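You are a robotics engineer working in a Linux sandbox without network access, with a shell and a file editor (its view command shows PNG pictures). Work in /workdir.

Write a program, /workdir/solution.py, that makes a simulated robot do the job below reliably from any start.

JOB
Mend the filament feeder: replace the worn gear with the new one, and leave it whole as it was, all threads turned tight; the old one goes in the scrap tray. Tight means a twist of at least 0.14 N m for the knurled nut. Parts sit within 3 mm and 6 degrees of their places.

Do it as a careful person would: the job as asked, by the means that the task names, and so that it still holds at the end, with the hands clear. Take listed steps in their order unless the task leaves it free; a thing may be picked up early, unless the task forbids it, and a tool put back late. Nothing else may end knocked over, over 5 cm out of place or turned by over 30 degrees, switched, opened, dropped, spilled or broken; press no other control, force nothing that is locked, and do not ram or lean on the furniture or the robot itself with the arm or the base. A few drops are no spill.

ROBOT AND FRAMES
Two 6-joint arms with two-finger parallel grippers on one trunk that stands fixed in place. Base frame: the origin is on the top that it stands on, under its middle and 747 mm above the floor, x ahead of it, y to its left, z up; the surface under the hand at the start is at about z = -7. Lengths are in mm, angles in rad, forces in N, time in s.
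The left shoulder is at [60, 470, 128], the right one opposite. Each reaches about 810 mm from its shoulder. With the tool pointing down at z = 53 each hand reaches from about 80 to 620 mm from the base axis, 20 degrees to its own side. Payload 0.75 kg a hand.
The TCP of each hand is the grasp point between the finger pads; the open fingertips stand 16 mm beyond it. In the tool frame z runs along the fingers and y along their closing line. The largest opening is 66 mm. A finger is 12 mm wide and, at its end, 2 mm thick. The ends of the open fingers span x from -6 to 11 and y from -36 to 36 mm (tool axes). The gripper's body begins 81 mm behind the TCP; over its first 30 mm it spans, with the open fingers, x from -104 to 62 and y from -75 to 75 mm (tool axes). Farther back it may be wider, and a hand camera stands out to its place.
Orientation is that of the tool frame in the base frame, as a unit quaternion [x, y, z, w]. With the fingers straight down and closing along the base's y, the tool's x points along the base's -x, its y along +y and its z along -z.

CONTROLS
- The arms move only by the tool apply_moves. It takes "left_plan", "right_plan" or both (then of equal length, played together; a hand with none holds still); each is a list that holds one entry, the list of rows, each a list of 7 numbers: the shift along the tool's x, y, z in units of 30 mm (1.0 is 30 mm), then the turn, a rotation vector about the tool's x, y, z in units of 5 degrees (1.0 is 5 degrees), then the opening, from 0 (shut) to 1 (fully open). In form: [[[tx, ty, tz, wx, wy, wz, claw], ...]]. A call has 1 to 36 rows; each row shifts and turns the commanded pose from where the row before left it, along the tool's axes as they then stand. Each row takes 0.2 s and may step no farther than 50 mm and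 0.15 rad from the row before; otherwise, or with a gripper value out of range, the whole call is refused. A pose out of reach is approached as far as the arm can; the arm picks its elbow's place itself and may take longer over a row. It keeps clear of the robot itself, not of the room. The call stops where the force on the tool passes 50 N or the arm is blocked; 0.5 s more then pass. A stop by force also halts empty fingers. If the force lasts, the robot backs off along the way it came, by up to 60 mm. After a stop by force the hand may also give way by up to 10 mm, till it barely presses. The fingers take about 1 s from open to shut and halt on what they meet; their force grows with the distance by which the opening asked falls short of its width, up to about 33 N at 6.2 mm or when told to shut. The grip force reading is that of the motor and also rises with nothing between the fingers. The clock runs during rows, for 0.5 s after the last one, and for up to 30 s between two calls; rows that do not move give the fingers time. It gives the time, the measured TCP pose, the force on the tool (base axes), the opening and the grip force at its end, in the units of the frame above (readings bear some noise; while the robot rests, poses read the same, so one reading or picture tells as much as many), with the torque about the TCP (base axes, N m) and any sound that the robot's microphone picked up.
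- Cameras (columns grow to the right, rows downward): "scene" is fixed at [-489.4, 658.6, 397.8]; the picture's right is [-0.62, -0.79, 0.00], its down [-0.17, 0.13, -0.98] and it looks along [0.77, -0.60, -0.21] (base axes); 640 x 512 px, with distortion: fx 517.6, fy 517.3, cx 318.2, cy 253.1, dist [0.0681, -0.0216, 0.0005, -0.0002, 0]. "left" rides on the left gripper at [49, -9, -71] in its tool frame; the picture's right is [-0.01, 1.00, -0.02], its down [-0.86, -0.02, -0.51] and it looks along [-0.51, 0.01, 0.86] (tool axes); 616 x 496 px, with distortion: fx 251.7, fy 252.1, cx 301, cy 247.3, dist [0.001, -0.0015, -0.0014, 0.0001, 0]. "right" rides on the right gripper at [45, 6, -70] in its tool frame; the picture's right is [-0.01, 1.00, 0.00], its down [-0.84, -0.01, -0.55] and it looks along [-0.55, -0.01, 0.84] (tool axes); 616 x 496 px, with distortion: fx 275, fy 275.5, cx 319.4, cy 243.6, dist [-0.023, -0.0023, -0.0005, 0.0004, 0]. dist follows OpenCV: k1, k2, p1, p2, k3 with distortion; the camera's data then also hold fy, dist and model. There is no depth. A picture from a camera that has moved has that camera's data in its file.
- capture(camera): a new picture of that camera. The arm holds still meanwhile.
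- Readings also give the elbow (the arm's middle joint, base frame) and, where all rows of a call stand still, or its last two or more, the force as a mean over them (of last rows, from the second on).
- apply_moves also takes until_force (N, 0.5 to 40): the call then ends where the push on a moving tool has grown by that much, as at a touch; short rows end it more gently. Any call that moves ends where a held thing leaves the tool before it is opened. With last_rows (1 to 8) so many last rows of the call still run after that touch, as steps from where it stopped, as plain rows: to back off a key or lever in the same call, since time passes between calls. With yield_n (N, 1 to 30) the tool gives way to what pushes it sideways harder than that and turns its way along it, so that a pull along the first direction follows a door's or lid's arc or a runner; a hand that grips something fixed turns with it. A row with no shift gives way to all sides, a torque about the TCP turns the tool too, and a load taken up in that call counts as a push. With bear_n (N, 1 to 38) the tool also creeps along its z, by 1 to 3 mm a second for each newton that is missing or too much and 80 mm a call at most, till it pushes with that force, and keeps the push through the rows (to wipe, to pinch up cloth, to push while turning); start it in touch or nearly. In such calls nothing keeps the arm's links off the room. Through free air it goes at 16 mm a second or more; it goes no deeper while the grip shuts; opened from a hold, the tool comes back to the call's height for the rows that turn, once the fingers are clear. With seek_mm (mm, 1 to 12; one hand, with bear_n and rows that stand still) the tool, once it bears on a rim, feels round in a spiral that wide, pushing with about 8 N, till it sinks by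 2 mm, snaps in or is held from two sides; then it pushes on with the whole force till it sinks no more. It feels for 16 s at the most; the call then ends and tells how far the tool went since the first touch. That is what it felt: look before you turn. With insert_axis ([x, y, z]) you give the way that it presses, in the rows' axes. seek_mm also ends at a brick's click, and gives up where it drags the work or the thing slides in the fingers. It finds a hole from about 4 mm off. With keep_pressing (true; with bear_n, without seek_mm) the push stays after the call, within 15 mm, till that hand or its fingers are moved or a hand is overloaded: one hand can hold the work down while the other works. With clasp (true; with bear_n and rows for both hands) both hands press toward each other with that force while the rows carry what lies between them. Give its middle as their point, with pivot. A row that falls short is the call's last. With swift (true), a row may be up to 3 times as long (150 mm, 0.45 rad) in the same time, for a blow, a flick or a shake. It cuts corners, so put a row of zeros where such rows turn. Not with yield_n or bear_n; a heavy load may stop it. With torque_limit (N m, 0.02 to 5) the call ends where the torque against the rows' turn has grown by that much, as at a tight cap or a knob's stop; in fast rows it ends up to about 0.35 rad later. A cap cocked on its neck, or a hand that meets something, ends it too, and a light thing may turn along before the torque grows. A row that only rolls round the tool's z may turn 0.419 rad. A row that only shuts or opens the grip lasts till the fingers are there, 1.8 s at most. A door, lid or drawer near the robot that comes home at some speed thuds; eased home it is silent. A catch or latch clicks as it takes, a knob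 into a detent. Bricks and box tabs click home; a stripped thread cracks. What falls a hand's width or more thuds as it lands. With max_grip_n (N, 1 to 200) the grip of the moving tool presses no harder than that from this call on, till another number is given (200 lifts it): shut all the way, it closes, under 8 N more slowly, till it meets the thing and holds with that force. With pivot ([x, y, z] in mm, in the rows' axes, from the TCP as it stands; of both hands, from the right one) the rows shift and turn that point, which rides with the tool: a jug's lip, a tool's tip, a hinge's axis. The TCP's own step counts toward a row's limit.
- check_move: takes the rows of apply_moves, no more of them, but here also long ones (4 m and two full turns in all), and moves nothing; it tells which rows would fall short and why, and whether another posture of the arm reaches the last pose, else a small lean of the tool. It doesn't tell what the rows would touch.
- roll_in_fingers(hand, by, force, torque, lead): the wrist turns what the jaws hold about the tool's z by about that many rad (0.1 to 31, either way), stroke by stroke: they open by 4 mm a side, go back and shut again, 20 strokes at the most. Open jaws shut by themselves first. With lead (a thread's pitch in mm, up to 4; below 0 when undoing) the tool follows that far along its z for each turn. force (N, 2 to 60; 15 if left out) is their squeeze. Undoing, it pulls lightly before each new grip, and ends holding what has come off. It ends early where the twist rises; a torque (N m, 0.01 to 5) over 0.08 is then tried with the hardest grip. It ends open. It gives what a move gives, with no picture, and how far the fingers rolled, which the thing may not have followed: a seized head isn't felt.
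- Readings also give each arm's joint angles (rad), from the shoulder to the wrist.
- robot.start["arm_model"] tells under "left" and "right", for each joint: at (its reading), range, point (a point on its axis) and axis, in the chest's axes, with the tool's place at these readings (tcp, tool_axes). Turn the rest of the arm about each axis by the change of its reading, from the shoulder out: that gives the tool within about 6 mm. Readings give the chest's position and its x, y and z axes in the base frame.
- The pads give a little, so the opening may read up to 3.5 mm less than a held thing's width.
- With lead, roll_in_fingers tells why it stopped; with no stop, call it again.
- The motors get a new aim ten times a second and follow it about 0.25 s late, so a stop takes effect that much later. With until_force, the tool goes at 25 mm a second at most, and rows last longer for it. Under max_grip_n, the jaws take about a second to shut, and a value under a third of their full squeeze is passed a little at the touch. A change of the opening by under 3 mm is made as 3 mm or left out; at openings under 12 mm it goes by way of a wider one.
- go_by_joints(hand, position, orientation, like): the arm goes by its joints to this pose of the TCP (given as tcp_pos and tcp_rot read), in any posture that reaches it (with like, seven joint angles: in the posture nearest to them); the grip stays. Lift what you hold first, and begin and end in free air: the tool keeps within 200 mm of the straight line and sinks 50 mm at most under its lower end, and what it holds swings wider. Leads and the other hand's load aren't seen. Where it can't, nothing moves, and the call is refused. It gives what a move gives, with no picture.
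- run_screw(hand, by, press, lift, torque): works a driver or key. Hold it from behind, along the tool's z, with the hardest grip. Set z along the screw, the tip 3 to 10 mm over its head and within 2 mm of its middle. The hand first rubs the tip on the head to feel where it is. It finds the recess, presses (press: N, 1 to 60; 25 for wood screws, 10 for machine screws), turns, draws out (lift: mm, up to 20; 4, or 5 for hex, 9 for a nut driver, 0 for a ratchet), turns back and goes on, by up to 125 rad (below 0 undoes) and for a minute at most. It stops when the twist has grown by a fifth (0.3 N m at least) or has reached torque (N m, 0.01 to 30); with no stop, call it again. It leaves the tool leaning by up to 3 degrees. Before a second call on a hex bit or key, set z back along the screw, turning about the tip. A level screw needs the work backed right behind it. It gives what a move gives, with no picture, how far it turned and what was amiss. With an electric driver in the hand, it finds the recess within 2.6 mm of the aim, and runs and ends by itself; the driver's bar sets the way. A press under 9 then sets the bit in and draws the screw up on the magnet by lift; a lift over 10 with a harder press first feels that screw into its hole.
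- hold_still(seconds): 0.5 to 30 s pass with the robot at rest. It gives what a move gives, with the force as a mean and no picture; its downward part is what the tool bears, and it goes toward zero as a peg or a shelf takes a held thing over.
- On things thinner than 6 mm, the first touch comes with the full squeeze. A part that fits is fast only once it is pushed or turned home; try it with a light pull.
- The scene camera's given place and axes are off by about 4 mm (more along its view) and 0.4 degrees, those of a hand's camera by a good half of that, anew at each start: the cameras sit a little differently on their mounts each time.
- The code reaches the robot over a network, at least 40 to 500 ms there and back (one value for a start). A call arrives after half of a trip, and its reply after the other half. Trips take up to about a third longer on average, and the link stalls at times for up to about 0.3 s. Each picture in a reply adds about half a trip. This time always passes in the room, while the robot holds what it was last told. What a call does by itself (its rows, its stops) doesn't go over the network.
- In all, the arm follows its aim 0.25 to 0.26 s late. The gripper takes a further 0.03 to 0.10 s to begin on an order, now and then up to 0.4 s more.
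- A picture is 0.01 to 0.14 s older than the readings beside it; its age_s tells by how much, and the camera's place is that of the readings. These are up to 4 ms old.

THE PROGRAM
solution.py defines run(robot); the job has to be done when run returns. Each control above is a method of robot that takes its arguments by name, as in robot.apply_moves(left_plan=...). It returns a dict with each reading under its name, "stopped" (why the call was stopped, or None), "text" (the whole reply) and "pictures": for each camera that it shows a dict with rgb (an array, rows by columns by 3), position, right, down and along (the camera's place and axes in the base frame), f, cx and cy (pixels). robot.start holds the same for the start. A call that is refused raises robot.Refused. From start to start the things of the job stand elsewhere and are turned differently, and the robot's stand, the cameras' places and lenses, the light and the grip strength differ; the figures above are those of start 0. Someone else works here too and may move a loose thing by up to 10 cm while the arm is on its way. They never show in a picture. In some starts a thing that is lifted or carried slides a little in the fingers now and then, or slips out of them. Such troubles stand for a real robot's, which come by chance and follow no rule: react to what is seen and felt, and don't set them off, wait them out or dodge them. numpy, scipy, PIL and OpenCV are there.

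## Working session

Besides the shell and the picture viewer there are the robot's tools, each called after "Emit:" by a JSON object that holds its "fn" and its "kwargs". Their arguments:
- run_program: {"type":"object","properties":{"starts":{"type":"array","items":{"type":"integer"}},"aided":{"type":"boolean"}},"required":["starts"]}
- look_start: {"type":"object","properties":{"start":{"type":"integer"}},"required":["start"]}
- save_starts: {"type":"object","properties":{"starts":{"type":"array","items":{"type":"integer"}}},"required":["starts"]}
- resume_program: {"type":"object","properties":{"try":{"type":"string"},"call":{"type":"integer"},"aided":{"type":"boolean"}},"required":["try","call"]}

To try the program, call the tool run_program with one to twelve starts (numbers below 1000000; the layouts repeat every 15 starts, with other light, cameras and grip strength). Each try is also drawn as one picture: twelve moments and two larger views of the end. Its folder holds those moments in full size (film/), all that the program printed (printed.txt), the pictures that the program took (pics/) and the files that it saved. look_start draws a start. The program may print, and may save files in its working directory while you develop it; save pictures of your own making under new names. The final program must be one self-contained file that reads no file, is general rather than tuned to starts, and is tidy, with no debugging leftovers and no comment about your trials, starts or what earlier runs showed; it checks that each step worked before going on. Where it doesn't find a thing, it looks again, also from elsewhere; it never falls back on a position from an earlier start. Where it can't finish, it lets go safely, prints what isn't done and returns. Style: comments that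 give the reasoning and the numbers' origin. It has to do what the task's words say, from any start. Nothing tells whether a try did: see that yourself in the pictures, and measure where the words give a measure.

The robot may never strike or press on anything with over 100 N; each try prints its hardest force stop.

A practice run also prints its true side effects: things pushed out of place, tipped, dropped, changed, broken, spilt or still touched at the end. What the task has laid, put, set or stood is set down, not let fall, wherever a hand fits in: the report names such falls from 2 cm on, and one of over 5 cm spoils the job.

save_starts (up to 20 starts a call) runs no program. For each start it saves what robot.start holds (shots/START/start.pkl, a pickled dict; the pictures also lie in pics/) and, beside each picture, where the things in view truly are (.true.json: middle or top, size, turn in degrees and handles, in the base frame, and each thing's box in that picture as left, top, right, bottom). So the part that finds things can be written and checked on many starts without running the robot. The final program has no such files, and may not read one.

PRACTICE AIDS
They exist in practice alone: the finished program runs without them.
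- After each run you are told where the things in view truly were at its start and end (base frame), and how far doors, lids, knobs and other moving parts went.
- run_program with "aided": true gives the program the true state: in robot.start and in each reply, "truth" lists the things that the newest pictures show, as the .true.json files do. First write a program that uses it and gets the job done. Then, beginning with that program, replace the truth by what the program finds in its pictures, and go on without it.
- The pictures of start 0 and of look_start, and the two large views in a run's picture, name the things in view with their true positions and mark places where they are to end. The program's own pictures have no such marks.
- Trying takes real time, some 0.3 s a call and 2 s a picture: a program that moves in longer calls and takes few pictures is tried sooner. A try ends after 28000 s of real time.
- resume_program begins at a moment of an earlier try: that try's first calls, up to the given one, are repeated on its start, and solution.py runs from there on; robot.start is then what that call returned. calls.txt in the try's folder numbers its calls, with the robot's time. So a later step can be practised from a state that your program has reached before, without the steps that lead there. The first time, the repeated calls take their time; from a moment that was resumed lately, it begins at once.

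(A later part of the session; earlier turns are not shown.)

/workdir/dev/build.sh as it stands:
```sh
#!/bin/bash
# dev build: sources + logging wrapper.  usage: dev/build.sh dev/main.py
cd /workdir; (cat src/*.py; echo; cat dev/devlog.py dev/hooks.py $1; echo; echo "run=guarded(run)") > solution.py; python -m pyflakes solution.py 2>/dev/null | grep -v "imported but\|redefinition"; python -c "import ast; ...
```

```bash
cd /workdir && cat src/40_arm.py src/45_calibration.py src/60_survey.py
```

```text
# ---------------------------------------------------------------------------
# An arm: its kinematics, and moves that allow for the friction in its joints.
# ---------------------------------------------------------------------------

class Trouble(Exception):
    """A step that did not work and that its own retries could not put right."""


class Slip(Exception):
    """What the fingers held has left them."""


JOINTS = [0, 1, 3, 4, 5, 6]  # the third of the seven readings belongs to no joint
# A joint stays put until its aim leads it by about this much (half the measured width of its hysteresis loop).
PLAY = np.array([1.5, 11.5, 5.0, 2.0, 2.0, 1.0]) / 1000
SAG = np.array([0, 5, -2, 0, 5, 0]) / 1000  # where the joints come to rest, beyond their command
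STIFFNESS = np.array([43, 265, 227, 10, 37, 10.4]) * 1000  # N mm for each rad of lead, measured by pressing on the table
HAND = 200.0  # from the wrist to the TCP
REACH = 588.0  # from the shoulder to the wrist; the arm is straight, and hard to steer, at 606
MAX_ROWS = 36
LOST = 10.0  # the doubt about the aim after a stop: (5 mrad)^2, in units of what one move tells, (1.5 mrad)^2
TIPS = pose([0, 0, TIP])


class Arm:
    def __init__(self, robot, side):
        self.robot, self.side = robot, side
        model, chest = robot.start["arm_model"][side], np.array(robot.start["chest position"])
        self.zero = np.array(model["at"])[JOINTS]
        self.limits = np.array(model["range"])[JOINTS]
        self.pivots = np.array(model["point"])[JOINTS] + chest
        self.axes = np.array(model["axis"])[JOINTS]
        self.axes /= norm(self.axes, axis=1, keepdims=True)
        self.tool_at_zero = pose(model["tcp"] + chest, Rotation.from_matrix(np.transpose(model["tool_axes"])).as_matrix())
        self.sense = np.sign(self.axes[0, 2])  # the left arm counts its waist and rolls the other way
        self.shoulder = self.pivots[1]
        self.own = np.sign(self.shoulder[1])  # the sign of y on this arm's side
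        self.offsets = np.zeros(6)  # true minus read joint angles, found by calibration
        self.claw, self.held_width, self.heard, self.parked = FULL_OPENING, None, "", False
        self.take_in(robot.start)
        # Rows are steps from the last command. The aim is where that would take the joints if nothing held them.
        self.aim = self.joints.copy()
        self.doubt = np.full(6, LOST)
        self.given_mount = inverse(self.chain(self.joints)[0]) @ camera_pose(robot.start["pictures"][side])
        self.mount = self.given_mount

    def chain(self, joints):
        """The tool's pose and its Jacobian."""
        frame, axes, pivots = np.eye(4), [], []
        for axis, pivot, angle in zip(self.axes, self.pivots, joints - self.zero):
            axes.append(frame[:3, :3] @ axis)
            pivots.append(apply(frame, pivot))
            rotation = turn(axis * angle)
            frame = frame @ pose(pivot - rotation @ pivot, rotation)
        tool = frame @ self.tool_at_zero
        return tool, np.vstack([np.cross(axes, tool[:3, 3] - pivots).T, np.transpose(axes)])

    def azimuth(self, place):
        return np.arctan2(place[1] - self.shoulder[1], place[0] - self.shoulder[0])

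    def stretch(self, frame):
        return norm(apply(frame, [0, 0, -HAND]) - self.shoulder)

    def solve(self, goal, near=None):
        """The readings at which the tool truly has this pose, or None if it is out of reach."""
        if near is None:
            out = self.azimuth(goal[:3, 3])
            lean = np.arctan2(goal[:3, 2] @ heading(out), -goal[2, 2])
            righted = turn(np.cross(UP, heading(out)) * lean) @ goal[:3, :3]
            near = np.array([self.sense * out, 0.3, 1.5 + 0.5 * lean, 0, 1.3 - 1.5 * lean,
                             self.sense * wrap(out - yaw_of(righted))])
        joints = near + self.offsets
        lever = np.array([1, 1, 1, HAND, HAND, HAND])
        for _ in range(40):
            tool, jacobian = self.chain(joints)
            miss, jacobian = gap(tool, goal) * lever, jacobian * lever[:, None]
            if np.abs(miss).max() < 0.01:
                joints = joints - self.offsets
                inside = (joints > self.limits[:, 0] + 0.1) & (joints < self.limits[:, 1] - 0.05)
                return joints if inside.all() else None
            step = np.linalg.solve(jacobian.T @ jacobian + np.eye(6), jacobian.T @ miss)
            joints = joints + step * min(1, 0.4 / np.abs(step).max())
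        return None

    def solve_leaning(self, frame, near):
        """The same for this place, with the fingers swung outward as far as it takes to reach it."""
        axis = np.cross(heading(self.azimuth(frame[:3, 3])), UP)
        for lean in np.arange(0, 0.9, 0.01):
            leaning = pose(frame[:3, 3], turn(axis * lean) @ frame[:3, :3])
            joints = self.solve(leaning, near) if self.stretch(leaning) < REACH else None
            if joints is not None:
                return joints
        raise Trouble(f"the {self.side} arm can't reach {np.round(frame[:3, 3])}")

    def take_in(self, reply):
        """Keep a reply's readings. The angles are rounded to 1 mrad; the TCP reading refines them."""
        self.reply = reply
        joints = np.array(reply[self.side + "_joint angles"])[JOINTS]
        tool, jacobian = self.chain(joints)
        read = pose(reply[self.side + "_tcp_pos"], Rotation.from_quat(reply[self.side + "_tcp_rot"]).as_matrix())
        trust = 1 / np.array([0.1, 0.1, 0.1, 0.001, 0.001, 0.001])
        jacobian = jacobian * trust[:, None]
        self.joints = joints + np.linalg.solve(jacobian.T @ jacobian + np.eye(6) / 0.0004 ** 2,
                                               jacobian.T @ (gap(tool, read) * trust))
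        self.opening = reply[self.side + "_opening"]
        self.force = np.array(reply[self.side + "_ft_force"])
        self.twist = reply[self.side + "_wrist_torque"][2]

    @property
    def tool(self):
        return self.chain(self.joints + self.offsets)[0]

    @property
    def heard_snap(self):
        """A push fit snaps as it goes home, and pops as it comes off."""
        return self.heard.rfind("snap") > self.heard.rfind("pop")

    def line(self, start, goal, stride):
        """Poses from start to goal: straight, or in an arc if that would pass close by the trunk.

        The hand turns the way that keeps its wrist off the end stop."""
        ends = [self.azimuth(f[:3, 3]) + wrap(yaw_of(f) - self.azimuth(f[:3, 3])) for f in (start, goal)]
        spin = ends[1] - ends[0]
        lean = turn_of(start[:3, :3].T @ turn([0, 0, -spin]) @ goal[:3, :3])
        count = int(np.ceil(max(norm(goal[:3, 3] - start[:3, 3]) / stride, (abs(spin) + norm(lean)) / 0.11, 1)))
        places = np.linspace(start[:3, 3], goal[:3, 3], count + 1)
        x, y = (places[:, :2] - POLE).T
        radius, angle = np.hypot(x, y), np.arctan2(y, x)
        if radius.min() < min(radius[0], radius[-1], 190) - 5:
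            radius, angle = np.linspace(radius[0], radius[-1], count + 1), np.linspace(angle[0], angle[-1], count + 1)
            places[:, :2] = POLE + np.transpose(radius * [np.cos(angle), np.sin(angle)])
        return [pose(place, turn([0, 0, t * spin]) @ start[:3, :3] @ turn(t * lean))
                for place, t in zip(places, np.linspace(0, 1, count + 1))][1:]

    def plan(self, goals, stride):
        path, start = [self.joints], self.tool
        for goal in goals:
            for frame in self.line(start, goal, stride):
                path.append(self.solve_leaning(frame, path[-1]))
            start = goal
        return path

    def rows_for(self, aims):
        frames = [self.chain(self.aim)[0]]
        for before, aim in zip([self.aim] + aims, aims):
            step = gap(frames[-1], self.chain(aim)[0])
            count = 1 + int(max(norm(step[:3]) / 45, norm(step[3:]) / 0.135))  # a row may take 50 mm and 0.15 rad
            frames += [self.chain(joints)[0] for joints in np.linspace(before, aim, count + 1)[1:]]
        return [self.row(step_of(inverse(a) @ b)) for a, b in zip(frames, frames[1:])]

    def row(self, step=(0, 0, 0, 0, 0, 0)):
        units = [30.0] * 3 + [np.radians(5)] * 3
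        return [float(v) for v in np.divide(step, units)] + [float(self.claw / FULL_OPENING)]

    def play(self, rows, **options):
        """Run rows; tells whether all of them were carried out as given."""
        self.parked = False
        for first in range(0, len(rows), MAX_ROWS):
            reply = self.robot.apply_moves(**{self.side + "_plan": [rows[first:first + MAX_ROWS]]}, **options)
            self.take_in(reply)
            self.heard += str(reply.get("heard", ""))
            cut_short = reply["stopped"] or any("approached as far" in key for key in reply)
            LOG_PLAY(self, reply)
            if cut_short:
                self.aim, self.doubt = self.joints + SAG, np.full(6, LOST)  # a stop takes the command back to the tool
            if self.held_width and self.opening < self.held_width - 5:
                self.held_width = None
                raise Slip
            if cut_short:
                return False
        return True

    def move(self, *goals, stride=30.0, exact=False, blockable=False, **options):
        """Go through the goals, stride mm a row; tells whether no stop cut that short.

        An exact move aims each joint ahead by its play, the way that it has to go."""
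        path = self.plan(goals, stride)
        lead, aims, rest = self.aim - self.joints, [], self.joints
        for joints in path[1:]:
            moving = np.abs(joints - rest) > 0.0006
            lead, rest = np.where(moving, np.sign(joints - rest) * PLAY, lead), np.where(moving, joints, rest)
            aims.append(joints + lead.clip(-PLAY, PLAY) * exact)
        if not self.aim_at(*aims, **options):
            return False
        if not blockable or abs(self.miss(goals[-1])[2]) < 2:
            self.learn_aim(path[0], slowly=exact)
        return True

    def learn_aim(self, before, slowly=True, shaken=False):
        """Correct the aim after a move in free air, by a Kalman filter for each joint.

        A joint that slid slowly along trails by its whole play, a shaken one by nothing, and any other by little more."""
        moved, lead = self.joints - before, self.aim - self.joints
        self.doubt = self.doubt + 5 * norm(moved[:5]) + 0.2
        gain = (slowly & (np.abs(moved) > 0.0015) | shaken) * self.doubt / (self.doubt + 1)
        lead += gain * (np.where(shaken, 0, np.sign(moved) * PLAY) - lead)
        self.aim, self.doubt = self.joints + lead.clip(-PLAY - 0.003, PLAY + 0.003), self.doubt * (1 - gain)

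    def swing_to(self, joints):
        """Go by the joints, where a straight line would take the wrist through its dead point."""
        tool, self.parked = self.chain(joints)[0], False
        self.take_in(self.robot.go_by_joints(hand=self.side, position=tool[:3, 3].tolist(), like=np.insert(joints, 2, 0).tolist(),
                                             orientation=Rotation.from_matrix(tool[:3, :3]).as_quat().tolist()))
        self.aim, self.doubt = self.joints + (joints + SAG - self.joints).clip(-PLAY, PLAY), np.full(6, LOST)
        LOG('  swung', self.joints, joints, self.reply['stopped'])

    def rise(self, by, stride=5.0, **options):
        self.move(shifted(self.tool, by * UP), stride=stride, exact=True, **options)

    def lower(self, goal, force=9.0):
        """Go down to the goal, or until something is in the way; gives the height that is left.

        The joints' friction alone can stop a move, so a stop counts only if a second go gets no farther."""
        if self.tool[2, 3] - goal[2, 3] > 26:
            self.move(shifted(goal, 18 * UP), stride=5.0, exact=True, until_force=force + 3)
        for _ in range(6):
            before = self.tool[2, 3]
            if self.move(goal, stride=2.0, exact=True, blockable=True, until_force=force) or before - self.tool[2, 3] < 1.5:
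                break
        return self.tool[2, 3] - goal[2, 3]

    def lead_for(self, force):
        """How far the aim has to lead for the fingertips to press with this force, friction included."""
        tool, jacobian = self.chain(self.joints + self.offsets)
        lead = jacobian.T @ np.r_[force, np.cross(tool[:3, 2] * TIP, force)] / STIFFNESS
        return lead + (3 * lead).clip(-PLAY, PLAY)

    def press(self, force):
        """Press or pull on something fixed. A command that just lay beyond it would also drag it sideways."""
        self.aim_at(*np.linspace(self.aim, self.joints + self.lead_for(force), 5)[1:])

    def aim_at(self, *aims, **options):
        rows, self.aim = self.rows_for(list(aims)), aims[-1]
        return self.play(rows, **options)

    def relax(self):
        """Aim each joint at the middle of its play: the arm then neither presses nor creeps when it is shaken."""
        self.aim_at(self.joints)

    def miss(self, goal):
        return gap(self.tool @ TIPS, goal @ TIPS)

    def trim(self, miss):
        """Take out a small sideways miss with the wrist alone. A dying wiggle frees it from its friction."""
        tool, jacobian = self.chain(self.joints + self.offsets)
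        sideways = jacobian[:2, 3:] + np.cross(jacobian[3:, 3:].T, tool[:3, 2] * TIP).T[:2]
        step = np.linalg.solve(np.vstack([sideways, jacobian[5, 3:]]), miss[[0, 1, 5]])
        before, shaken = self.joints, np.array([0, 0, 0, 1, 1, 0], bool)
        self.aim_at(*(before + np.r_[0, 0, 0, step] + shaken * mrad / 1000 for mrad in (7, -6, 5, -4, 3, 0)))
        self.learn_aim(before, shaken=shaken)

    def settle(self, goal, within=0.5, height=1.2):
        """Correct until the fingertips are at the goal, sideways and in height; the bounds widen as the tries go on.

        The big joints move in jerks of about a millimetre, so the last 3.5 mm are left to the wrist."""
        trimmed, unloaded = False, self.force[2]
        for slack in np.linspace(1, 2, 12):
            miss = self.miss(goal)
            held_up = miss[2] < 0 and self.force[2] > unloaded + 12
            if not held_up and (norm(miss[:2]) > 3.5 or abs(miss[2]) > height * slack or norm(miss[3:]) > 0.03 * slack):
                self.move(goal, stride=0.7, exact=True)
                trimmed = False
            elif trimmed and norm(miss[:2]) < within * slack or norm(miss[:2]) > 8:
                break
            else:
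                self.trim(miss)
                trimmed = True
        LOG('    settle', round((slack - 1) * 11), self.miss(goal)[:3])

    @property
    def wrist(self):
        return self.sense * self.joints[5]

    def roll_to(self, wrist, stride=0.41, **options):
        """Turn the last joint alone; a positive turn tightens."""
        by = wrist - self.wrist
        count = int(abs(by) / stride) + 1
        self.aim = self.aim + np.r_[0, 0, 0, 0, 0, self.sense * by]
        return self.play([self.row([0, 0, 0, 0, 0, by / count])] * count, **options)

    def set_claw(self, opening):
        self.claw, self.held_width = min(opening, FULL_OPENING), None
        self.play([self.row()] * 2)

    def grip(self, width):
        """Shut the fingers; tells whether they hold something of this width. The pads give by up to 3.5 mm."""
        self.set_claw(0)
        if width - 4.5 < self.opening < width + 2.5:
            self.held_width = self.opening
        return self.held_width is not None

    def seek(self):
        """Feel round for a hole, pressing straight down whichever way the hand leans."""
        if self.play([self.row()] * 5, bear_n=6, seek_mm=3, insert_axis=[float(v) for v in -self.tool[2, :3]]):
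            self.aim = self.joints + self.lead_for(-8 * UP)  # it found none, and still presses
            self.relax()

    def view_of(self, picture, joints, opening):
        tool = self.chain(joints + self.offsets)[0]
        view = View(picture, tool @ self.mount)
        view.hidden = view.outline(fingers(round(opening), 75), tool)
        return view

    def shoot(self):
        return self.robot.capture(camera=self.side)["pictures"][self.side], self.joints, self.opening

    def look(self):
        return self.view_of(*self.shoot())

    def find_mount(self, pictures):
        """The camera's given place is some 2.5 mm off; the open fingers in its pictures tell the true one."""
        tool, shape = fingers_down([0, 0, 0], 0), fingers(FULL_OPENING, 40)
        views = [View(picture, tool @ self.given_mount) for picture in pictures]
        guess = pose(np.median([search(view, shape, tool, 8)[0][:3, 3] for view in views], 0), tool[:3, :3])
        found, support = fit_pose(views, shape, guess, [4, 4, 4, 0.004, 0.004, 0.004], FAR)
        if support < 0.4:
            raise Trouble(f"the {self.side} camera does not show the fingers clearly")
        self.mount = inverse(found) @ views[0].camera


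# How far the joints' readings are from their true angles (measured spread), and how well
# the feeder's x, y, z, yaw and size are known before the calibration.
OFFSET_SPREAD = [0.015, 0.012, 0.012, 0.05, 0.025, 0.05]
FEEDER_SPREAD = [30, 30, 6, 0.2, 0.03]


def calibrate(arms, sightings, feeder):
    """Find the arms' joint offsets from views of the feeder, which stands upright and still.

    sightings lists (arm, joints, the feeder's pose in the camera's frame).
    Gives the feeder's pose, its size relative to the model, and each view's error in mm."""
    top = pose([0, 0, 90])  # where the work is done, and where the pictures fix the pose best

    def errors(x):
        size = np.diag([1, 1, 1, 1 + x[4]])  # a larger feeder that looks the same is farther away
        for arm, offsets in zip(arms, x[5:].reshape(-1, 6)):
            arm.offsets = offsets
        return np.array([gap(feeder @ upright(x[:3], x[3]) @ top,
                             arm.chain(joints + arm.offsets)[0] @ arm.mount @ pose((seen @ size)[:3, 3], seen[:3, :3]) @ top)
                         for arm, joints, seen in sightings])

    def misfit(state):
        scaled = (errors(state * spread) / [0.3, 0.3, 0.3, 0.004, 0.004, 0.003]).ravel()
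        return np.r_[scaled / (1 + (scaled / 2) ** 2) ** 0.25, state]  # damps the pull of a bad view

    spread = np.array(FEEDER_SPREAD + OFFSET_SPREAD * len(arms))
    x = least_squares(misfit, np.zeros(len(spread))).x * spread
    return feeder @ upright(x[:3], x[3]), 1 + x[4], norm(errors(x)[:, :3], axis=1)


# ---------------------------------------------------------------------------
# The survey: find the things, and calibrate both arms on the feeder.
# ---------------------------------------------------------------------------

OVERHEAD = 310.0  # the fingertips then pass over the 265 mm tall leaflet
# Looks over the table as x, y (to the arm's own side), yaw, pitch; the second round only if something is missing.
SURVEY_ROUNDS = (((320, 150, 0, 0.05), (200, 150, 0, 0.3), (90, 220, 0, 0.5)),
                 ((260, 120, -1.2, 0.1), (380, 260, -0.6, 0.2), (120, 130, -2.2, 0.2), (260, 330, 0, 0.3)))
# Looks at the feeder as yaw (from the arm's own direction), setback and height. Turning the
# hand separates the errors of the wrist's joints; changing its distance tells the feeder's size.
CALIBRATION_LOOKS = ((0.3, 90, 230), (0.3, 0, 210), (1.3, 0, 145), (2.5, 10, 145), (0.1, 30, 138))


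def park(arm):
    if not arm.parked:
        lifted = shifted(arm.tool, UP * np.clip(OVERHEAD - arm.tool[2, 3], 0, 110))
        arm.move(lifted, fingers_down([300, arm.own * 400, OVERHEAD], 0), stride=40)
        arm.parked = True


def survey(arms, bench):
    """Gives the arms with the one that is nearer to the feeder first."""
    shots, calibrated = [], False
    for looks in SURVEY_ROUNDS:
        for arm in arms:
            park(arm)
        for arm in arms:
            for x, y, yaw, pitch in looks:
                arm.move(fingers_down([x, arm.own * y, OVERHEAD], arm.own * yaw, pitch), stride=40)
                shots.append((arm, arm.shoot()))
            park(arm)
        if not calibrated:
            for arm in arms:
                arm.find_mount([shot[0] for owner, shot in shots if owner is arm])
            bench.find_feeder([arm.view_of(*shot) for arm, shot in shots])
            if bench.feeder is None:
                continue
            arms = sorted(arms, key=lambda arm: norm(bench.feeder[:3, 3] - arm.shoulder))
            shots += measure_feeder(arms[::-1], bench)
            calibrated = True
        if bench.map_table([arm.view_of(*shot) for arm, shot in shots]):
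            return arms
    raise Trouble("the feeder and both trays could not be found")


def measure_feeder(arms, bench):
    """Calibrate the arms on the feeder, and find its pose, its size and which end is which. Gives the shots taken."""
    model, feeder, shots = bench.model(), bench.feeder, []
    ways, sightings, votes = [pose(), upright([0, 0, 0], np.pi)], [[], []], np.zeros(2)
    for arm, other in zip(arms, arms[::-1]):
        park(other)
        agreeing = 0
        for count, (yaw, setback, height) in enumerate(CALIBRATION_LOOKS * 2):
            if count >= len(CALIBRATION_LOOKS) and agreeing >= 4:
                break
            if height < 200 and not agreeing:
                continue  # too low for a hand whose place is still some centimetres uncertain
            yaw = arm.azimuth(feeder[:3, 3]) + arm.own * (yaw - 0.3 * (count // len(CALIBRATION_LOOKS)))
            arm.move(fingers_down(feeder[:3, 3] + height * UP - setback * heading(yaw), yaw))
            shots.append((arm, arm.shoot()))
            view = arm.view_of(*shots[-1][1])
            reach, yaws = (15, (-0.03, 0, 0.03)) if agreeing else (50, np.arange(-0.2, 0.21, 0.05))
            for k, way in enumerate(ways):
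                start, _ = search(view, model, feeder @ way, reach, yaws)
                seen, support = max((fit_pose([view], model, start, [20, 20, 20, 0.1, 0.1, 0.1], stages)
                                     for stages in (NEAR * 2, FAR)), key=lambda result: result[1])
                if support > 0.45:
                    sightings[k].append((arm, arm.joints, inverse(view.camera) @ seen))
                    votes[k] += support
            if votes.any():
                k = votes.argmax()
                found, size, errors = calibrate(arms, sightings[k], bench.feeder @ ways[k])
                feeder = found @ ways[k]
                agreeing = sum(owner is arm and error < 2.5 for (owner, _, _), error in zip(sightings[k], errors))
        if agreeing < 4:
            raise Trouble(f"the {arm.side} camera's views of the feeder do not agree")
    LOG('calibrated', votes, found[:3, 3], bench.size * size, [np.degrees(arm.offsets) for arm in arms], errors)
    bench.feeder = found
    bench.resize(bench.size * size)
    return shots
```

```bash
cd /workdir && cat src/50_bench.py src/70_grasps.py
```

```text
# ---------------------------------------------------------------------------
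# The bench: what is known of the feeder, its parts, the trays and the free table.
# ---------------------------------------------------------------------------

TABLE = -7.0  # the table's height to within a centimetre, until the calibration measures it
TRAY_FLOOR = 4.0
CELL = 5.0
GRID = np.stack(np.meshgrid(np.arange(-200, 520, CELL), np.arange(-440, 440, CELL)), -1)


def tones(colours):
    """Brightness, red over green and blue over green, as logarithms: a change of light only shifts them."""
    red, green, blue = np.moveaxis(np.log(np.maximum(colours, 0) + 10), -1, 0)
    return np.stack([green, red - green, blue - green], -1)


def wood_in(view, wood):
    """The pixels that show bare table: patches of about its tone, grown up to the nearest sharp edges."""
    tone = tones(cv2.GaussianBlur(view.image, (0, 0), 1.2)) - wood
    slope = np.hypot(*(norm(cv2.Sobel(tone, -1, *order), axis=2) for order in ((1, 0), (0, 1)))) / 8
    light, redder, bluer = np.moveaxis(tone, 2, 0)
    off_colour = np.hypot(redder / 0.09, bluer / 0.2)  # the grain stays under 1; glare takes it up to 3
    # Grain and shadows change by under 3 % a pixel. The floor is about half as bright as the table.
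    plain = (slope < 0.03) & (off_colour < 3) & (light > -0.6) & ~view.hidden
    _, patches = cv2.connectedComponents(cv2.erode(plain.astype(np.uint8), np.ones((3, 3))), connectivity=4)
    alike = (off_colour < 1) & (light > -0.25)
    share = np.bincount(patches.ravel(), alike.ravel()) / np.bincount(patches.ravel())
    return alike | (share[patches] > 0.2) & (patches > 0)


class Tray(collections.namedtuple("Tray", "frame size height support")):
    def depth(self, points):
        """How far inside its outline the points lie."""
        return (self.size / 2 - np.abs(apply(inverse(self.frame), points)[..., :2])).min(-1)

    def rim(self):
        return Shape(box(*self.size, self.height - 1, self.height))

    def walls(self):
        length, width = self.size
        return Shape(*(box(8, width, 0, self.height, x=side * (length / 2 - 2)) for side in (1, -1)),
                     *(box(length, 8, 0, self.height, y=side * (width / 2 - 2)) for side in (1, -1))).moved(self.frame)


class Part:
    """Its pose is always an upright frame on what it rests on; if it has fallen over, its shape is turned instead."""

    def __init__(self, name, kind, x):
        self.name, self.kind, self.x = name, kind, x
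        self.pose = None  # where it lies; None while it is on the feeder
        self.tilt = 0  # in degrees, with its top toward x

    def resize(self, size):
        shape = self.kind.shape.moved(np.diag([size, size, size, 1]))
        self.seat = pose(size * np.array([self.x, 0, self.kind.seat]))
        self.seated_shape = shape.moved(self.seat)
        self.length, self.width, self.height = np.ptp(shape.corners, axis=0)
        self.travel = size * (self.kind.peg - self.kind.seat)  # from its seat till it is free
        self.rests, self.holds, self.shapes = {}, {}, {}
        for tilt in self.kind.tilts:
            tilted = pose(rotation=turn([0, np.radians(tilt), 0]))
            waist, lowest = apply(tilted, size * self.kind.waist * UP), apply(tilted, shape.corners)[:, 2].min()
            self.rests[tilt] = shifted(tilted, [-waist[0], 0, -lowest])
            self.holds[tilt] = max(waist[2] - lowest - 6.5, 1.5) if tilt else size * self.kind.hold
            self.shapes[tilt] = shape.moved(self.rests[tilt])

    @property
    def shape(self):
        return self.shapes[self.tilt]

    @property
    def hold(self):
        return self.holds[self.tilt]

    def has_heading(self, tilt):
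        return self.kind is COVER or tilt in (45, 90)

    def headings(self, tilt):
        """The turns to try in a search: steps that move the part's ends by about 3 mm, until its outline repeats."""
        return np.arange(0, np.pi * (1 + (tilt == 45)), 6 / self.length) if self.has_heading(tilt) else (0,)


class Bench:
    def __init__(self):
        self.worn, self.new = Part("worn gear", GEAR, SHAFT), Part("new gear", GEAR, SHAFT)
        self.cover, self.knob = Part("cover", COVER, 0), Part("knob", KNOB, SHAFT)
        self.nuts = [Part("first nut", NUT, STUD), Part("second nut", NUT, -STUD)]
        self.parts = [self.worn, self.new, self.cover, *self.nuts, self.knob]
        self.new.pose = pose()
        self.feeder = None
        self.resize(0.965)  # feeders measure 93 to 100 % of the model

    def resize(self, size):
        self.size, self.body = size, feeder_body().moved(np.diag([size, size, size, 1]))
        for part in self.parts:
            part.resize(size)

    @property
    def table(self):
        return self.feeder[2, 3]

    def model(self, without=None):
        return sum((p.seated_shape for p in self.parts if p.pose is None and p is not without), self.body)

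    def seat_of(self, part):
        return self.feeder @ part.seat

    def place_of(self, part):
        return self.seat_of(part) if part.pose is None else part.pose

    def loose_parts(self, without):
        return [part for part in self.parts if part.pose is not None and part is not without]

    def obstacles(self, without):
        fixed = TRUNK + self.model(without).moved(self.feeder) + self.scrap_tray.walls() + self.parts_tray.walls()
        return sum((part.shape.moved(part.pose) for part in self.loose_parts(without)), fixed)

    def refit(self, view, without=None, reach=40):
        """The feeder isn't fixed, so it is followed from picture to picture. Gives how far it seems to have risen."""
        model = self.model(without)
        for within, yaws in ((4, (0,)), (reach, np.arange(-0.4, 0.41, 0.05))):
            frame, _ = search(view, model, self.feeder, within, yaws)
            frame, support = fit_pose([view], model, frame, [3, 3, 3, 0.005, 0.005, 0.02], NEAR * 2)
            if support > 0.42:
                top = apply(frame, 90 * UP) - 90 * UP
                risen, self.feeder = top[2] - self.feeder[2, 3], upright(top, yaw_of(frame))
                LOG('  refit', support, top, np.degrees(yaw_of(frame)))
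                return risen
        LOG('  refit FAILED', support)
        return None

    def refit_scrap_tray(self, view):
        """Tells whether the view shows the tray. Its size is fitted too, since slanting views overrate that."""
        tray, rim = self.scrap_tray, self.scrap_tray.rim()
        for reach, yaws in ((6, (0,)), (110, np.arange(-0.6, 0.61, 0.06))):
            frame, _ = search(view, rim, tray.frame, reach, yaws)
            x, support = fit(lambda x: [(view, rim, frame @ upright([*x[:2], 0], x[2]) @ np.diag([*(1 + x[3:]), 1, 1]))],
                             [8, 8, 0.05, 0.06, 0.06], FAR[:4])
            LOG('  tray', support, gap(tray.frame, frame)[:2], x)
            if support > 0.6:
                self.scrap_tray = tray._replace(frame=frame @ upright([*x[:2], 0], x[2]), size=tray.size * (1 + x[3:]))
                return True
        return False

    def height_on_peg(self, view, part):
        """How far above its seat the view shows the part, or None if it doesn't show it there."""
        frame, support = max((fit_pose([view], part.shapes[0], shifted(self.seat_of(part), lift * UP), [0.3, 0.3, 2, 0, 0, 0])
                              for lift in (0, 3.5)), key=lambda result: result[1])
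        LOG('  on peg', part.name, support, frame[:3, 3] - self.seat_of(part)[:3, 3])
        return frame[2, 3] - self.seat_of(part)[2, 3] if support > 0.38 else None

    def unexplained(self, view, part):
        """The view without the edges that belong to the feeder and the other parts."""
        view = view.without_edges(self.model(part), self.feeder)
        for other in self.loose_parts(part):
            view = view.without(other.shape, other.pose)
        return view

    def locate(self, view, part, reach):
        """Look for a loose part within reach of where it was; tells whether it is there."""
        view = self.unexplained(view, part)
        turns = part.has_heading(part.tilt)
        frame, match = search(view, part.shape, part.pose, reach, np.arange(-4, 5) * 0.05 if turns else (0,))
        frame, support = fit_pose([view], part.shape, frame, [3, 3, 1.5, 0, 0, 0.1 * turns], NEAR * 2)
        LOG('  locate', part.name, reach, match, support, frame[:3, 3], frame[:3, 3] - part.pose[:3, 3])
        if support > 0.42:
            part.pose = frame
        return support > 0.42

    def guess_place(self, view, part, near, reach, rejected):
        """Where the view shows something most like the part, lying any way up, on the table or on the feeder."""
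        view = self.unexplained(view, part)
        for tray in (self.scrap_tray, self.parts_tray):
            view = view.without_edges(tray.rim(), tray.frame)

        def allowed(places):
            fresh = np.all([norm(places[:, :2] - place[:2], axis=1) > 25 for place in rejected], axis=0)
            return fresh & (self.into_unknown(places) < 15) & (TRUNK.clearance(places) > 8) & view.shows(view.pixels(places))

        floors = [(upright([*near[:2], self.table + 2]), reach)]
        floors += [(shifted(self.feeder, self.size * z * UP), within) for z, within in ((13, 65), (54, 45), (84, 45))]
        frame, match = max((search(view, shape, floor, within, part.headings(tilt), allowed)
                            for floor, within in floors for tilt, shape in part.shapes.items()), key=lambda found: found[1])
        LOG('  guess', part.name, match, frame[:3, 3])
        return frame[:3, 3] if match > 0.2 else None

    def identify(self, views, part):
        """Tell from close views whether a loose part lies about where it is thought to, and which way up and round.

        Ways are compared by their total of well matched edges, as some differ only in showing a hole or a hub."""
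        views, fits = [self.unexplained(view, part) for view in views], []
        for (tilt, shape), view in itertools.product(part.shapes.items(), views):
            start, _ = search(view, shape, upright(part.pose[:3, 3]), 14, part.headings(tilt))
            turns, middle = part.has_heading(tilt), shape.corners[:, 0].min() + shape.corners[:, 0].max()
            for way in (pose(), upright([middle, 0, 0], np.pi))[:1 + turns]:
                frame, support = fit_pose(views, shape, start @ way, [4, 4, 5, 0, 0, 0.2 * turns], NEAR[:3] * 2)
                if support > 0.5:
                    fits.append(((support - 0.4) * sum(Edges(view, shape, frame).votes.sum() for view in views), tilt, frame))
        if fits:
            _, part.tilt, part.pose = max(fits, key=lambda found: found[0])
        LOG('  identify', part.name, part.tilt, part.pose[:3, 3], np.degrees(yaw_of(part.pose)), sorted({(round(f[0]), f[1]) for f in fits})[::-1][:4])
        return bool(fits)

    def into_unknown(self, points):
        """How far the points lie beyond the area that was seen to hold nothing tall, such as the leaflet."""
        cells = np.round((points[..., :2] - GRID[0, 0]) / CELL).clip(0, np.array(GRID.shape[1::-1]) - 1).astype(int)
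        return self.unknown[cells[..., 1], cells[..., 0]]

    def free_spots(self, part, arms, shared=False):
        """A few places on bare table for the part, near the feeder and in easy reach (of both arms, if shared)."""
        away = norm(GRID - self.feeder[:2, 3], axis=2)
        room = np.minimum(self.room, away - 70) - part.length / 2
        for other in self.loose_parts(part):
            room = np.minimum(room, norm(GRID - other.pose[:2, 3], axis=2) - (other.length + part.length) / 2)
        ways = np.linspace(GRID, np.broadcast_to(self.feeder[:2, 3], GRID.shape), 6)[:-1]
        hazard = 4 * self.into_unknown(ways).max(0) + 4 * np.maximum(135 - norm(ways, axis=3).min(0), 0)
        radii = [norm(GRID - arm.shoulder[:2], axis=2) for arm in arms]
        for radius in [np.maximum(*radii) - 100] if shared else radii:
            # The open fingers need 20 mm beside a part; more is better, should it be knocked.
            cost = np.abs(away - 150) + np.abs(radius - 400) / 4 + 5 * np.maximum(40 - room, 0) + hazard
            cost[(room < 14) | (radius < 220) | (radius > 560) | (norm(GRID, axis=2) < 130)] = np.inf
            for _ in range(2):
                if np.isfinite(cost.min()):
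                    spot = GRID.reshape(-1, 2)[cost.argmin()]
                    yield upright([*spot, self.table]), cost.min() / 50
                    cost[norm(GRID - spot, axis=2) < 50] = np.inf

    def avoid(self, spot):
        self.room[norm(GRID - spot[:2, 3], axis=2) < 45] = 0

    def scrap_spots(self):
        """The middle of the scrap tray, or else a place toward one of its sides."""
        for shift in itertools.product((0, -0.2, 0.2), repeat=2):
            yield self.scrap_tray.frame @ pose([*(self.scrap_tray.size * shift), TRAY_FLOOR]), 10 * norm(shift)

    def find_feeder(self, views):
        """Try the feeder's shape, at all turns, under each yellow spot (its knob) that has red (its plate) near it."""
        best, model = 0.45, self.model()
        for view in views:
            red, green, blue = np.moveaxis(np.log(view.image + 20), 2, 0)
            yellow = cv2.GaussianBlur(np.minimum(red, green) - blue, (0, 0), 4)
            spots = yellow - cv2.GaussianBlur(yellow, (0, 0), 14)
            plate = cv2.blur((red - green > 0.6).astype(np.float32), (81, 81))
            spots *= (spots == cv2.dilate(spots, np.ones((41, 41)))) * np.minimum(plate, 0.03) * ~view.hidden
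            for index in np.argsort(-spots, axis=None)[:2]:
                knob = view.on_level(np.unravel_index(index, spots.shape)[::-1], TABLE + 97)[0]
                if norm(knob[:2] - view.camera[:2, 3]) > 450:
                    continue
                frame, _ = search(view, model, upright(knob - 97 * UP), 8, np.arange(0, np.pi, 0.1))
                frame, support = fit_pose([view], model, frame, [10, 10, 15, 0.06, 0.06, 0.1], NEAR * 2)
                support *= view.shows(Edges(view, model, frame, hidden_too=True).pixels).mean() ** 0.25
                if support > best:
                    top = view.on_level(view.pixels(apply(frame, 90 * UP)), TABLE + 90)[0]
                    best, self.feeder = support, upright(top - 90 * UP, yaw_of(frame))

    def map_table(self, views):
        """Mark where some view shows bare table, and find the trays. Tells whether both were found."""
        cells = level(GRID.reshape(-1, 2), self.table).reshape(*GRID.shape[:2], 3)
        around = norm(cells - self.feeder[:3, 3], axis=2) < 200  # most of this is table
        votes, trays = np.zeros(GRID.shape[:2]), {"scrap": [], "parts": []}
        for view in views:
            pixels = view.pixels(cells)
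            seen = view.without(self.model(), self.feeder).shows(pixels)
            if (seen & around).sum() < 0.15 * around.sum():
                continue
            wood = np.diag(np.percentile(tones(view.colours(pixels))[seen & around], [70, 50, 50], axis=0))
            columns, rows = pixels[seen].round().astype(int).T
            votes[seen] += wood_in(view, wood)[rows, columns] - 0.3  # tall things and shadows hide some of it
            _, redder, bluer = np.moveaxis(tones(view.image) - wood, 2, 0)
            for least in (0.12, 0.25, 0.4):  # glare washes the colours out, so several bounds are tried
                trays["scrap"] += self.trays_in(view, redder > least, 19)
                trays["parts"] += self.trays_in(view, bluer - redder > 0.5 + least, 10)
        if not all(trays.values()):
            return False
        self.scrap_tray, self.parts_tray = (max(found, key=lambda tray: tray.support) for found in trays.values())
        bare = cv2.morphologyEx((votes > 0).astype(np.uint8), cv2.MORPH_CLOSE, np.ones((3, 3)))  # over the planks' seams
        _, regions = cv2.connectedComponents(cv2.morphologyEx(bare, cv2.MORPH_OPEN, np.ones((3, 3))))
        bare = np.isin(regions, regions[norm(cells - self.feeder[:3, 3], axis=2) < 100]) & (regions > 0)
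        known = bare | (norm(cells - self.feeder[:3, 3], axis=2) < 120)
        for tray in (self.scrap_tray, self.parts_tray):
            bare &= tray.depth(cells) < -3
            known |= tray.depth(cells) > -15
        self.unknown = cv2.distanceTransform((~known).astype(np.uint8), cv2.DIST_L2, 5) * CELL
        self.room = cv2.distanceTransform(np.pad(bare, 1).astype(np.uint8), cv2.DIST_L2, 5)[1:-1, 1:-1] * CELL
        self.new.pose = shifted(self.parts_tray.frame, TRAY_FLOOR * UP)
        return True

    def trays_in(self, view, mask, height):
        """The patches of a mask that have a tray's size and outline."""
        mask = cv2.morphologyEx((mask & ~view.hidden).astype(np.uint8), cv2.MORPH_OPEN, np.ones((2, 2)))
        for contour in cv2.findContours(mask, cv2.RETR_EXTERNAL, cv2.CHAIN_APPROX_SIMPLE)[0]:
            if min(cv2.boundingRect(contour)[2:]) < 40:
                continue
            outline = cv2.convexHull(view.on_level(contour, self.table + height)[:, :2].astype(np.float32))
            middle, size, degrees = cv2.minAreaRect(outline)
            if min(size) > 80 and max(size) < 210 and cv2.contourArea(outline) > 0.85 * np.prod(size):
                frame, rim = upright([*middle, self.table], np.radians(degrees)), Shape(box(*size, height - 1, height))
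                edges = Edges(view, rim, frame, hidden_too=True)
                support = (edges.steps(3)[1][:, 0] * view.shows(edges.pixels)).mean()
                if support > 0.5:
                    yield Tray(frame, np.array(size), height, support)


# ---------------------------------------------------------------------------
# Grasps: which hand carries a part, and how it is turned at either end of the way.
# ---------------------------------------------------------------------------

PINCH = pose([2, 0, TIP - 4])  # the middle of the pads' ends
PITCHES = np.arange(-5, 6) * 0.13
# turn: the hand's yaw, from the part's own. gap: how much wider than the part the fingers open.
Grasp = collections.namedtuple("Grasp", "arm pitch turn gap")
Plan = collections.namedtuple("Plan", "cost start target end")


def hand_on(part, frame, grasp):
    """The tool's pose on the part. A leaning pad's corner dips, so the hand stays higher for it."""
    height = part.hold + 4 * np.cos(grasp.pitch) + 6 * abs(np.sin(grasp.pitch))
    pinch = pose([0, 0, TIP - 4]) if part.kind is NUT and not part.tilt else PINCH  # on the wrist's axis, to be turned
    return fingers_down(frame[:3, 3] + height * UP, yaw_of(frame) + grasp.turn, grasp.pitch) @ inverse(pinch)


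def span(part, grasp):
    """The part's width between the fingers."""
    return np.ptp(part.shape.corners @ heading(grasp.turn + np.pi / 2))


def pose_cost(arm, bench, tool, opening, obstacles, lift=0.0, bend=1):
    """How awkward a pose is, for the arm's reach and for the room round the hand; infinite if it can't be had.

    bend is the way that the wrist has to be bent: a straight one is hard to steer."""
    stretch = max(arm.stretch(tool), arm.stretch(shifted(tool, lift * UP)))
    twist = wrap(yaw_of(tool) - arm.azimuth(tool[:3, 3]))
    if not 170 < stretch < REACH - 4 or abs(twist) > 2.6:
        return np.inf
    housing = apply(tool, HOUSING.points)
    housing_room = min(obstacles.clearance(housing).min(), housing[:, 2].min() - bench.table + 5)
    finger_room = obstacles.clearance(apply(tool, fingers(round(opening), 75).points)).min()
    joints = arm.solve(tool) if housing_room > 3 and finger_room > -1 else None
    if joints is None or bend * joints[4] < 0.25 or abs(joints[5]) > 2.7:
        return np.inf
    return ((max(stretch - 540, 0) / 25) ** 2 + (max(25 - housing_room, 0) / 8) ** 2 + max(3.5 - finger_room, 0) ** 2 / 2
            + (twist / 2.5) ** 2 + (bench.into_unknown(housing).max() / 30) ** 2)


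def grasps_at(arms, bench, part, frame, pitches, lift=15):
    """The costs of all ways to hold the part at this place and to lift it straight."""
    obstacles, costs = bench.obstacles(part), {}
    for grasp in itertools.starmap(Grasp, itertools.product(arms, pitches, np.arange(24) * np.pi / 12, [8])):
        tool, width = hand_on(part, frame, grasp), span(part, grasp)
        cost = pose_cost(grasp.arm, bench, tool, min(width + 8, FULL_OPENING), obstacles, lift)
        if np.isfinite(cost):
            roomy = obstacles.clearance(apply(tool, fingers(round(width + 18), 75).points)).min() > 3
            costs[grasp._replace(gap=18) if roomy else grasp] = cost + 8 * abs(grasp.pitch)
    return costs


def plan_carry(arms, bench, part, failed, targets, to_seat=False, tipping=False):
    """The best grasp where the part is, target, and grasp there; None if no one hand can do it.

    The hand keeps its lean unless it is to tip the part. The cover and the knob go back on the feeder
    turned as they came off, and a nut is turned on its stud by an upright hand. Grasps like those that failed cost more."""

    def holds(grasp):
        if part.kind is COVER:  # only its width fits between the fingers
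            return abs(np.sin(grasp.turn)) < 0.01
        if not part.has_heading(part.tilt):
            return True
        if tipping:  # the hand leans toward the end that is to be on top
            return np.sign(grasp.pitch) * np.cos(grasp.turn) > 0.99
        return abs(np.sin(grasp.turn * (1 + (part.tilt == 90)))) < 0.01  # by its sides, or by its faces if they are upright

    seated, tipped_by = part.pose is None, min(part.tilt, 90) * tipping
    pitches = np.radians([tipped_by, -tipped_by]) / 2 if tipping else (0,) if part.kind is NUT and (seated or to_seat) else PITCHES
    starts = grasps_at(arms, bench, part, bench.place_of(part), pitches, 15 + part.travel * seated)
    plans = []
    for target, extra in targets:
        if any(plan.cost < extra for plan in plans):
            continue
        ends = grasps_at(arms, bench, part, target, pitches, 15 + part.travel * to_seat)
        for start, end in itertools.product(filter(holds, starts), ends):
            if start.arm is not end.arm or end.pitch != (-start.pitch if tipping else start.pitch):
                continue
            if to_seat and part.kind in (COVER, KNOB) and start.turn != end.turn:
                continue
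            cost = starts[start] + ends[end] + extra
            cost += 2 * sum(other.arm is start.arm and np.cos(other.turn - start.turn) > 0.8 for other in failed)
            if part.tilt - tipped_by in (45, 90):  # left on its side, it is easiest to stand up if it lies across the arm
                lying = yaw_of(target) + end.turn - start.turn * (not tipping)
                cost += 5 * np.cos(lying - end.arm.azimuth(target[:3, 3])) ** 2
            plans.append(Plan(cost, start, target, end))
    LOG_PLAN(part, plans)
    return min(plans, key=lambda plan: plan.cost, default=None)


def plan_looks(arms, bench, place, distance, part):
    """Up to three poses of one hand that point at a place from this distance, each turned well away from the others."""
    obstacles, looks, chosen = bench.obstacles(part), [], []
    for arm, yaw, pitch in itertools.product(arms, np.arange(18) * np.pi / 9, (0.5, 0.15, -0.25, -0.6)):
        tool = fingers_down(place, yaw, pitch) @ pose([0, 0, -distance])
        cost = pose_cost(arm, bench, tool, FULL_OPENING, obstacles) + 4 * abs(pitch - 0.15) + arm.parked
        looks.append((cost + max(150 - norm(apply(tool, [0, 0, -100])[:2] - POLE), 0) / 10, arm, yaw, tool))
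    for cost, arm, yaw, tool in sorted(looks, key=lambda look: look[0]):
        if np.isfinite(cost) and all(arm is first and np.cos(yaw - yaw_of(other)) < 0.3 for first, other in chosen):
            chosen.append((arm, tool))
    return chosen[:3]


# Places on the feeder's plate and foot where fingertips can hold it down. Held at an edge, it would just tip.
HOLDS = ((22, 20, 54), (36, 20, 54), (-31, 20, 54), (-38, 20, 54), (15, 32, 13), (36, 10, 13), (-34, 10, 13))


def plan_hold(arm, other, bench):
    """How to bring the shut fingertips to 8 mm over such a place.

    Gives the joint angles for coming down beside the other hand, and the poses for slanting in under it."""
    obstacles = bench.obstacles(None) + (HOUSING + fingers(round(other.opening), 90)).moved(other.tool)
    hand, least, best = (HOUSING + fingers(0, 75)).points, np.inf, None
    for swing, lean, roll, run_up, (x, y, z), side in itertools.product(
            (0, -0.3, 0.3, -0.6, 0.6), (1.0, 1.15, 1.25), (-1.57, 0, 1.57), (110, 170), HOLDS, (1, -1)):
        tips = apply(bench.feeder, bench.size * np.array([x, side * y, z])) + 8 * UP
        tool = fingers_down(tips, arm.azimuth(tips) + swing, -lean) @ upright([0, 0, -TIP], roll)
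        way = [tool @ pose([0, 0, -back]) for back in (run_up, 65, 20, 0)]
        cost = lean + 4 * abs(swing) + 10 * max(abs(x) / FOOT[0], y / FOOT[1])
        for frame in way[::-1]:
            if cost < least:
                cost += pose_cost(arm, bench, frame, 0, obstacles, bend=-1) / 2
        if cost < least:
            descent = arm.solve(way[0]) - np.linspace([0, 0.4, 0, 0, 0, 0], 0, 9)
            room = min(obstacles.clearance(apply(arm.chain(joints + arm.offsets)[0], hand)).min() for joints in descent)
            cost += (max(40 - room, 0) / 10) ** 2 if room > 12 else np.inf
        if cost < least:
            least, best = cost, (descent, way)
    if best is None:
        raise Trouble("there is no room to hold the feeder down")
    LOG('  hold', least, apply(inverse(bench.feeder), (best[1][-1] @ TIPS)[:3, 3]), arm.solve(best[1][-1]))
    return best
```

```bash
cd /workdir && cat dev/devlog.py dev/hooks.py dev/sum.py; dev/build.sh
```

```text
"""development-only wrapper that records every call"""
import pickle, time, numpy as np
np.set_printoptions(precision=2, suppress=True, linewidth=220)
class Logged:
    def __init__(s, robot):
        s._r=robot; s.start=robot.start; s.Refused=robot.Refused; s.n=0; s.tag=''
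        s._f=open('log.pkl','wb'); s._dump('start',{},robot.start)
    def _dump(s,name,kw,r):
        pickle.dump(dict(n=s.n,name=name,kw=kw,r=r,tag=s.tag),s._f); s._f.flush()
    def note(s,/,**kw): s._dump('note',kw,None)
    def __getattr__(s,name):
        f=getattr(s._r,name)
        def g(**kw):
            r=f(**kw); s.n+=1; s._dump(name,kw,r); return r
        return g
def load(d):
    out=[]
    with open(d+'/log.pkl','rb') as f:
        while True:
            try: out.append(pickle.load(f))
            except Exception: break
    return out
import sys, traceback
_R=[None]; _OUT=[None]
def LOG(*a):
    if _OUT[0]: print(_R[0].n,*[round(float(v),2) if isinstance(v,(float,np.floating)) else v for v in a],file=_OUT[0])
def begin(robot):
    _R[0]=robot=Logged(robot); _OUT[0]=open('out.txt','w',buffering=1); return robot
BEGIN=begin
def LOG_PLAY(a,r):
    st=r['stopped'] or ''; ex={k:v for k,v in r.items() if 'approached' in k or k=='heard'}
    if ex or st and not any(w in st for w in('as much as was asked','it sank')): LOG('    !',a.side,st[:110],ex)
def LOG_PLAN(part,plans):
    if not plans: return LOG('  no plan')
    c,a,t,b=min(plans,key=lambda p:p[0]); LOG('  plan',c,a.arm.side,a.pitch,round(np.degrees(a.turn)),round(np.degrees(b.turn)),t[:3,3],'t',a.arm.reply['time'])
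def CHECKPOINT(rp,left):
    b=rp.bench; LOG('CHECKPOINT',left)
    pickle.dump(dict(left=left,arms=[{k:v for k,v in vars(a).items() if k!='robot'} for a in rp.arms],poses=[(p.pose,p.tilt) for p in b.parts],size=b.size,
        bench={k:(tuple(v) if isinstance(v,tuple) else v) for k,v in vars(b).items() if isinstance(v,(np.ndarray,tuple,float))}),open(f'ck{_R[0].n}.pkl','wb'))
def restore(robot,f):
    d=pickle.load(open('/workdir/runs/'+f,'rb')); rp=Repair.__new__(Repair); rp.grip=None; b=rp.bench=Bench(); b.resize(d['size']); rp.arms=[]
    for k,v in d['bench'].items(): setattr(b,k,Tray(*v) if 'tray' in k else v)
    for p,q in zip(b.parts,d['poses']): p.pose,p.tilt=q[0],{1:90,2:180}.get(q[1],q[1])
    for v in d['arms']: a=Arm.__new__(Arm); vars(a).update(v); a.robot=robot; rp.arms.append(a)
    return rp,d['left']
def guarded(f):
    def g(robot):
        try: f(robot)
        except Exception: LOG('CRASH',traceback.format_exc()); print('CRASH')
    return g
# one-line summary of aided runs
import sys,re; sys.path.insert(0,'/workdir/dev')
from devlog import *
for d in sys.argv[1:]:
    o=open(d+'/out.txt').read(); ck=re.findall(r'CHECKPOINT (\d+)',o)
    print('==',d.split('/')[-1],'left',ck[-1] if ck else None,'carries',o.count('=== carry'),'holds',o.count('holding'),'touches',len(re.findall(r'touch -?[\d.]+ \[.*\] \[',o)),'seeks',o.count('sought'),open(d+'/printed.txt').read()[:150].strip())
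    for l in o.split('\n'):
        if re.search('SLIP|CRASH|TROUBLE|FAILED|HUNT|Error|thud|crack',l): print('   ',l[:170])
```

```bash
cd /workdir && dev/build.sh && wc -l solution.py && ls runs | tail -3
```

```text
1864 solution.py
025_start9
026_start7
027_start4
```

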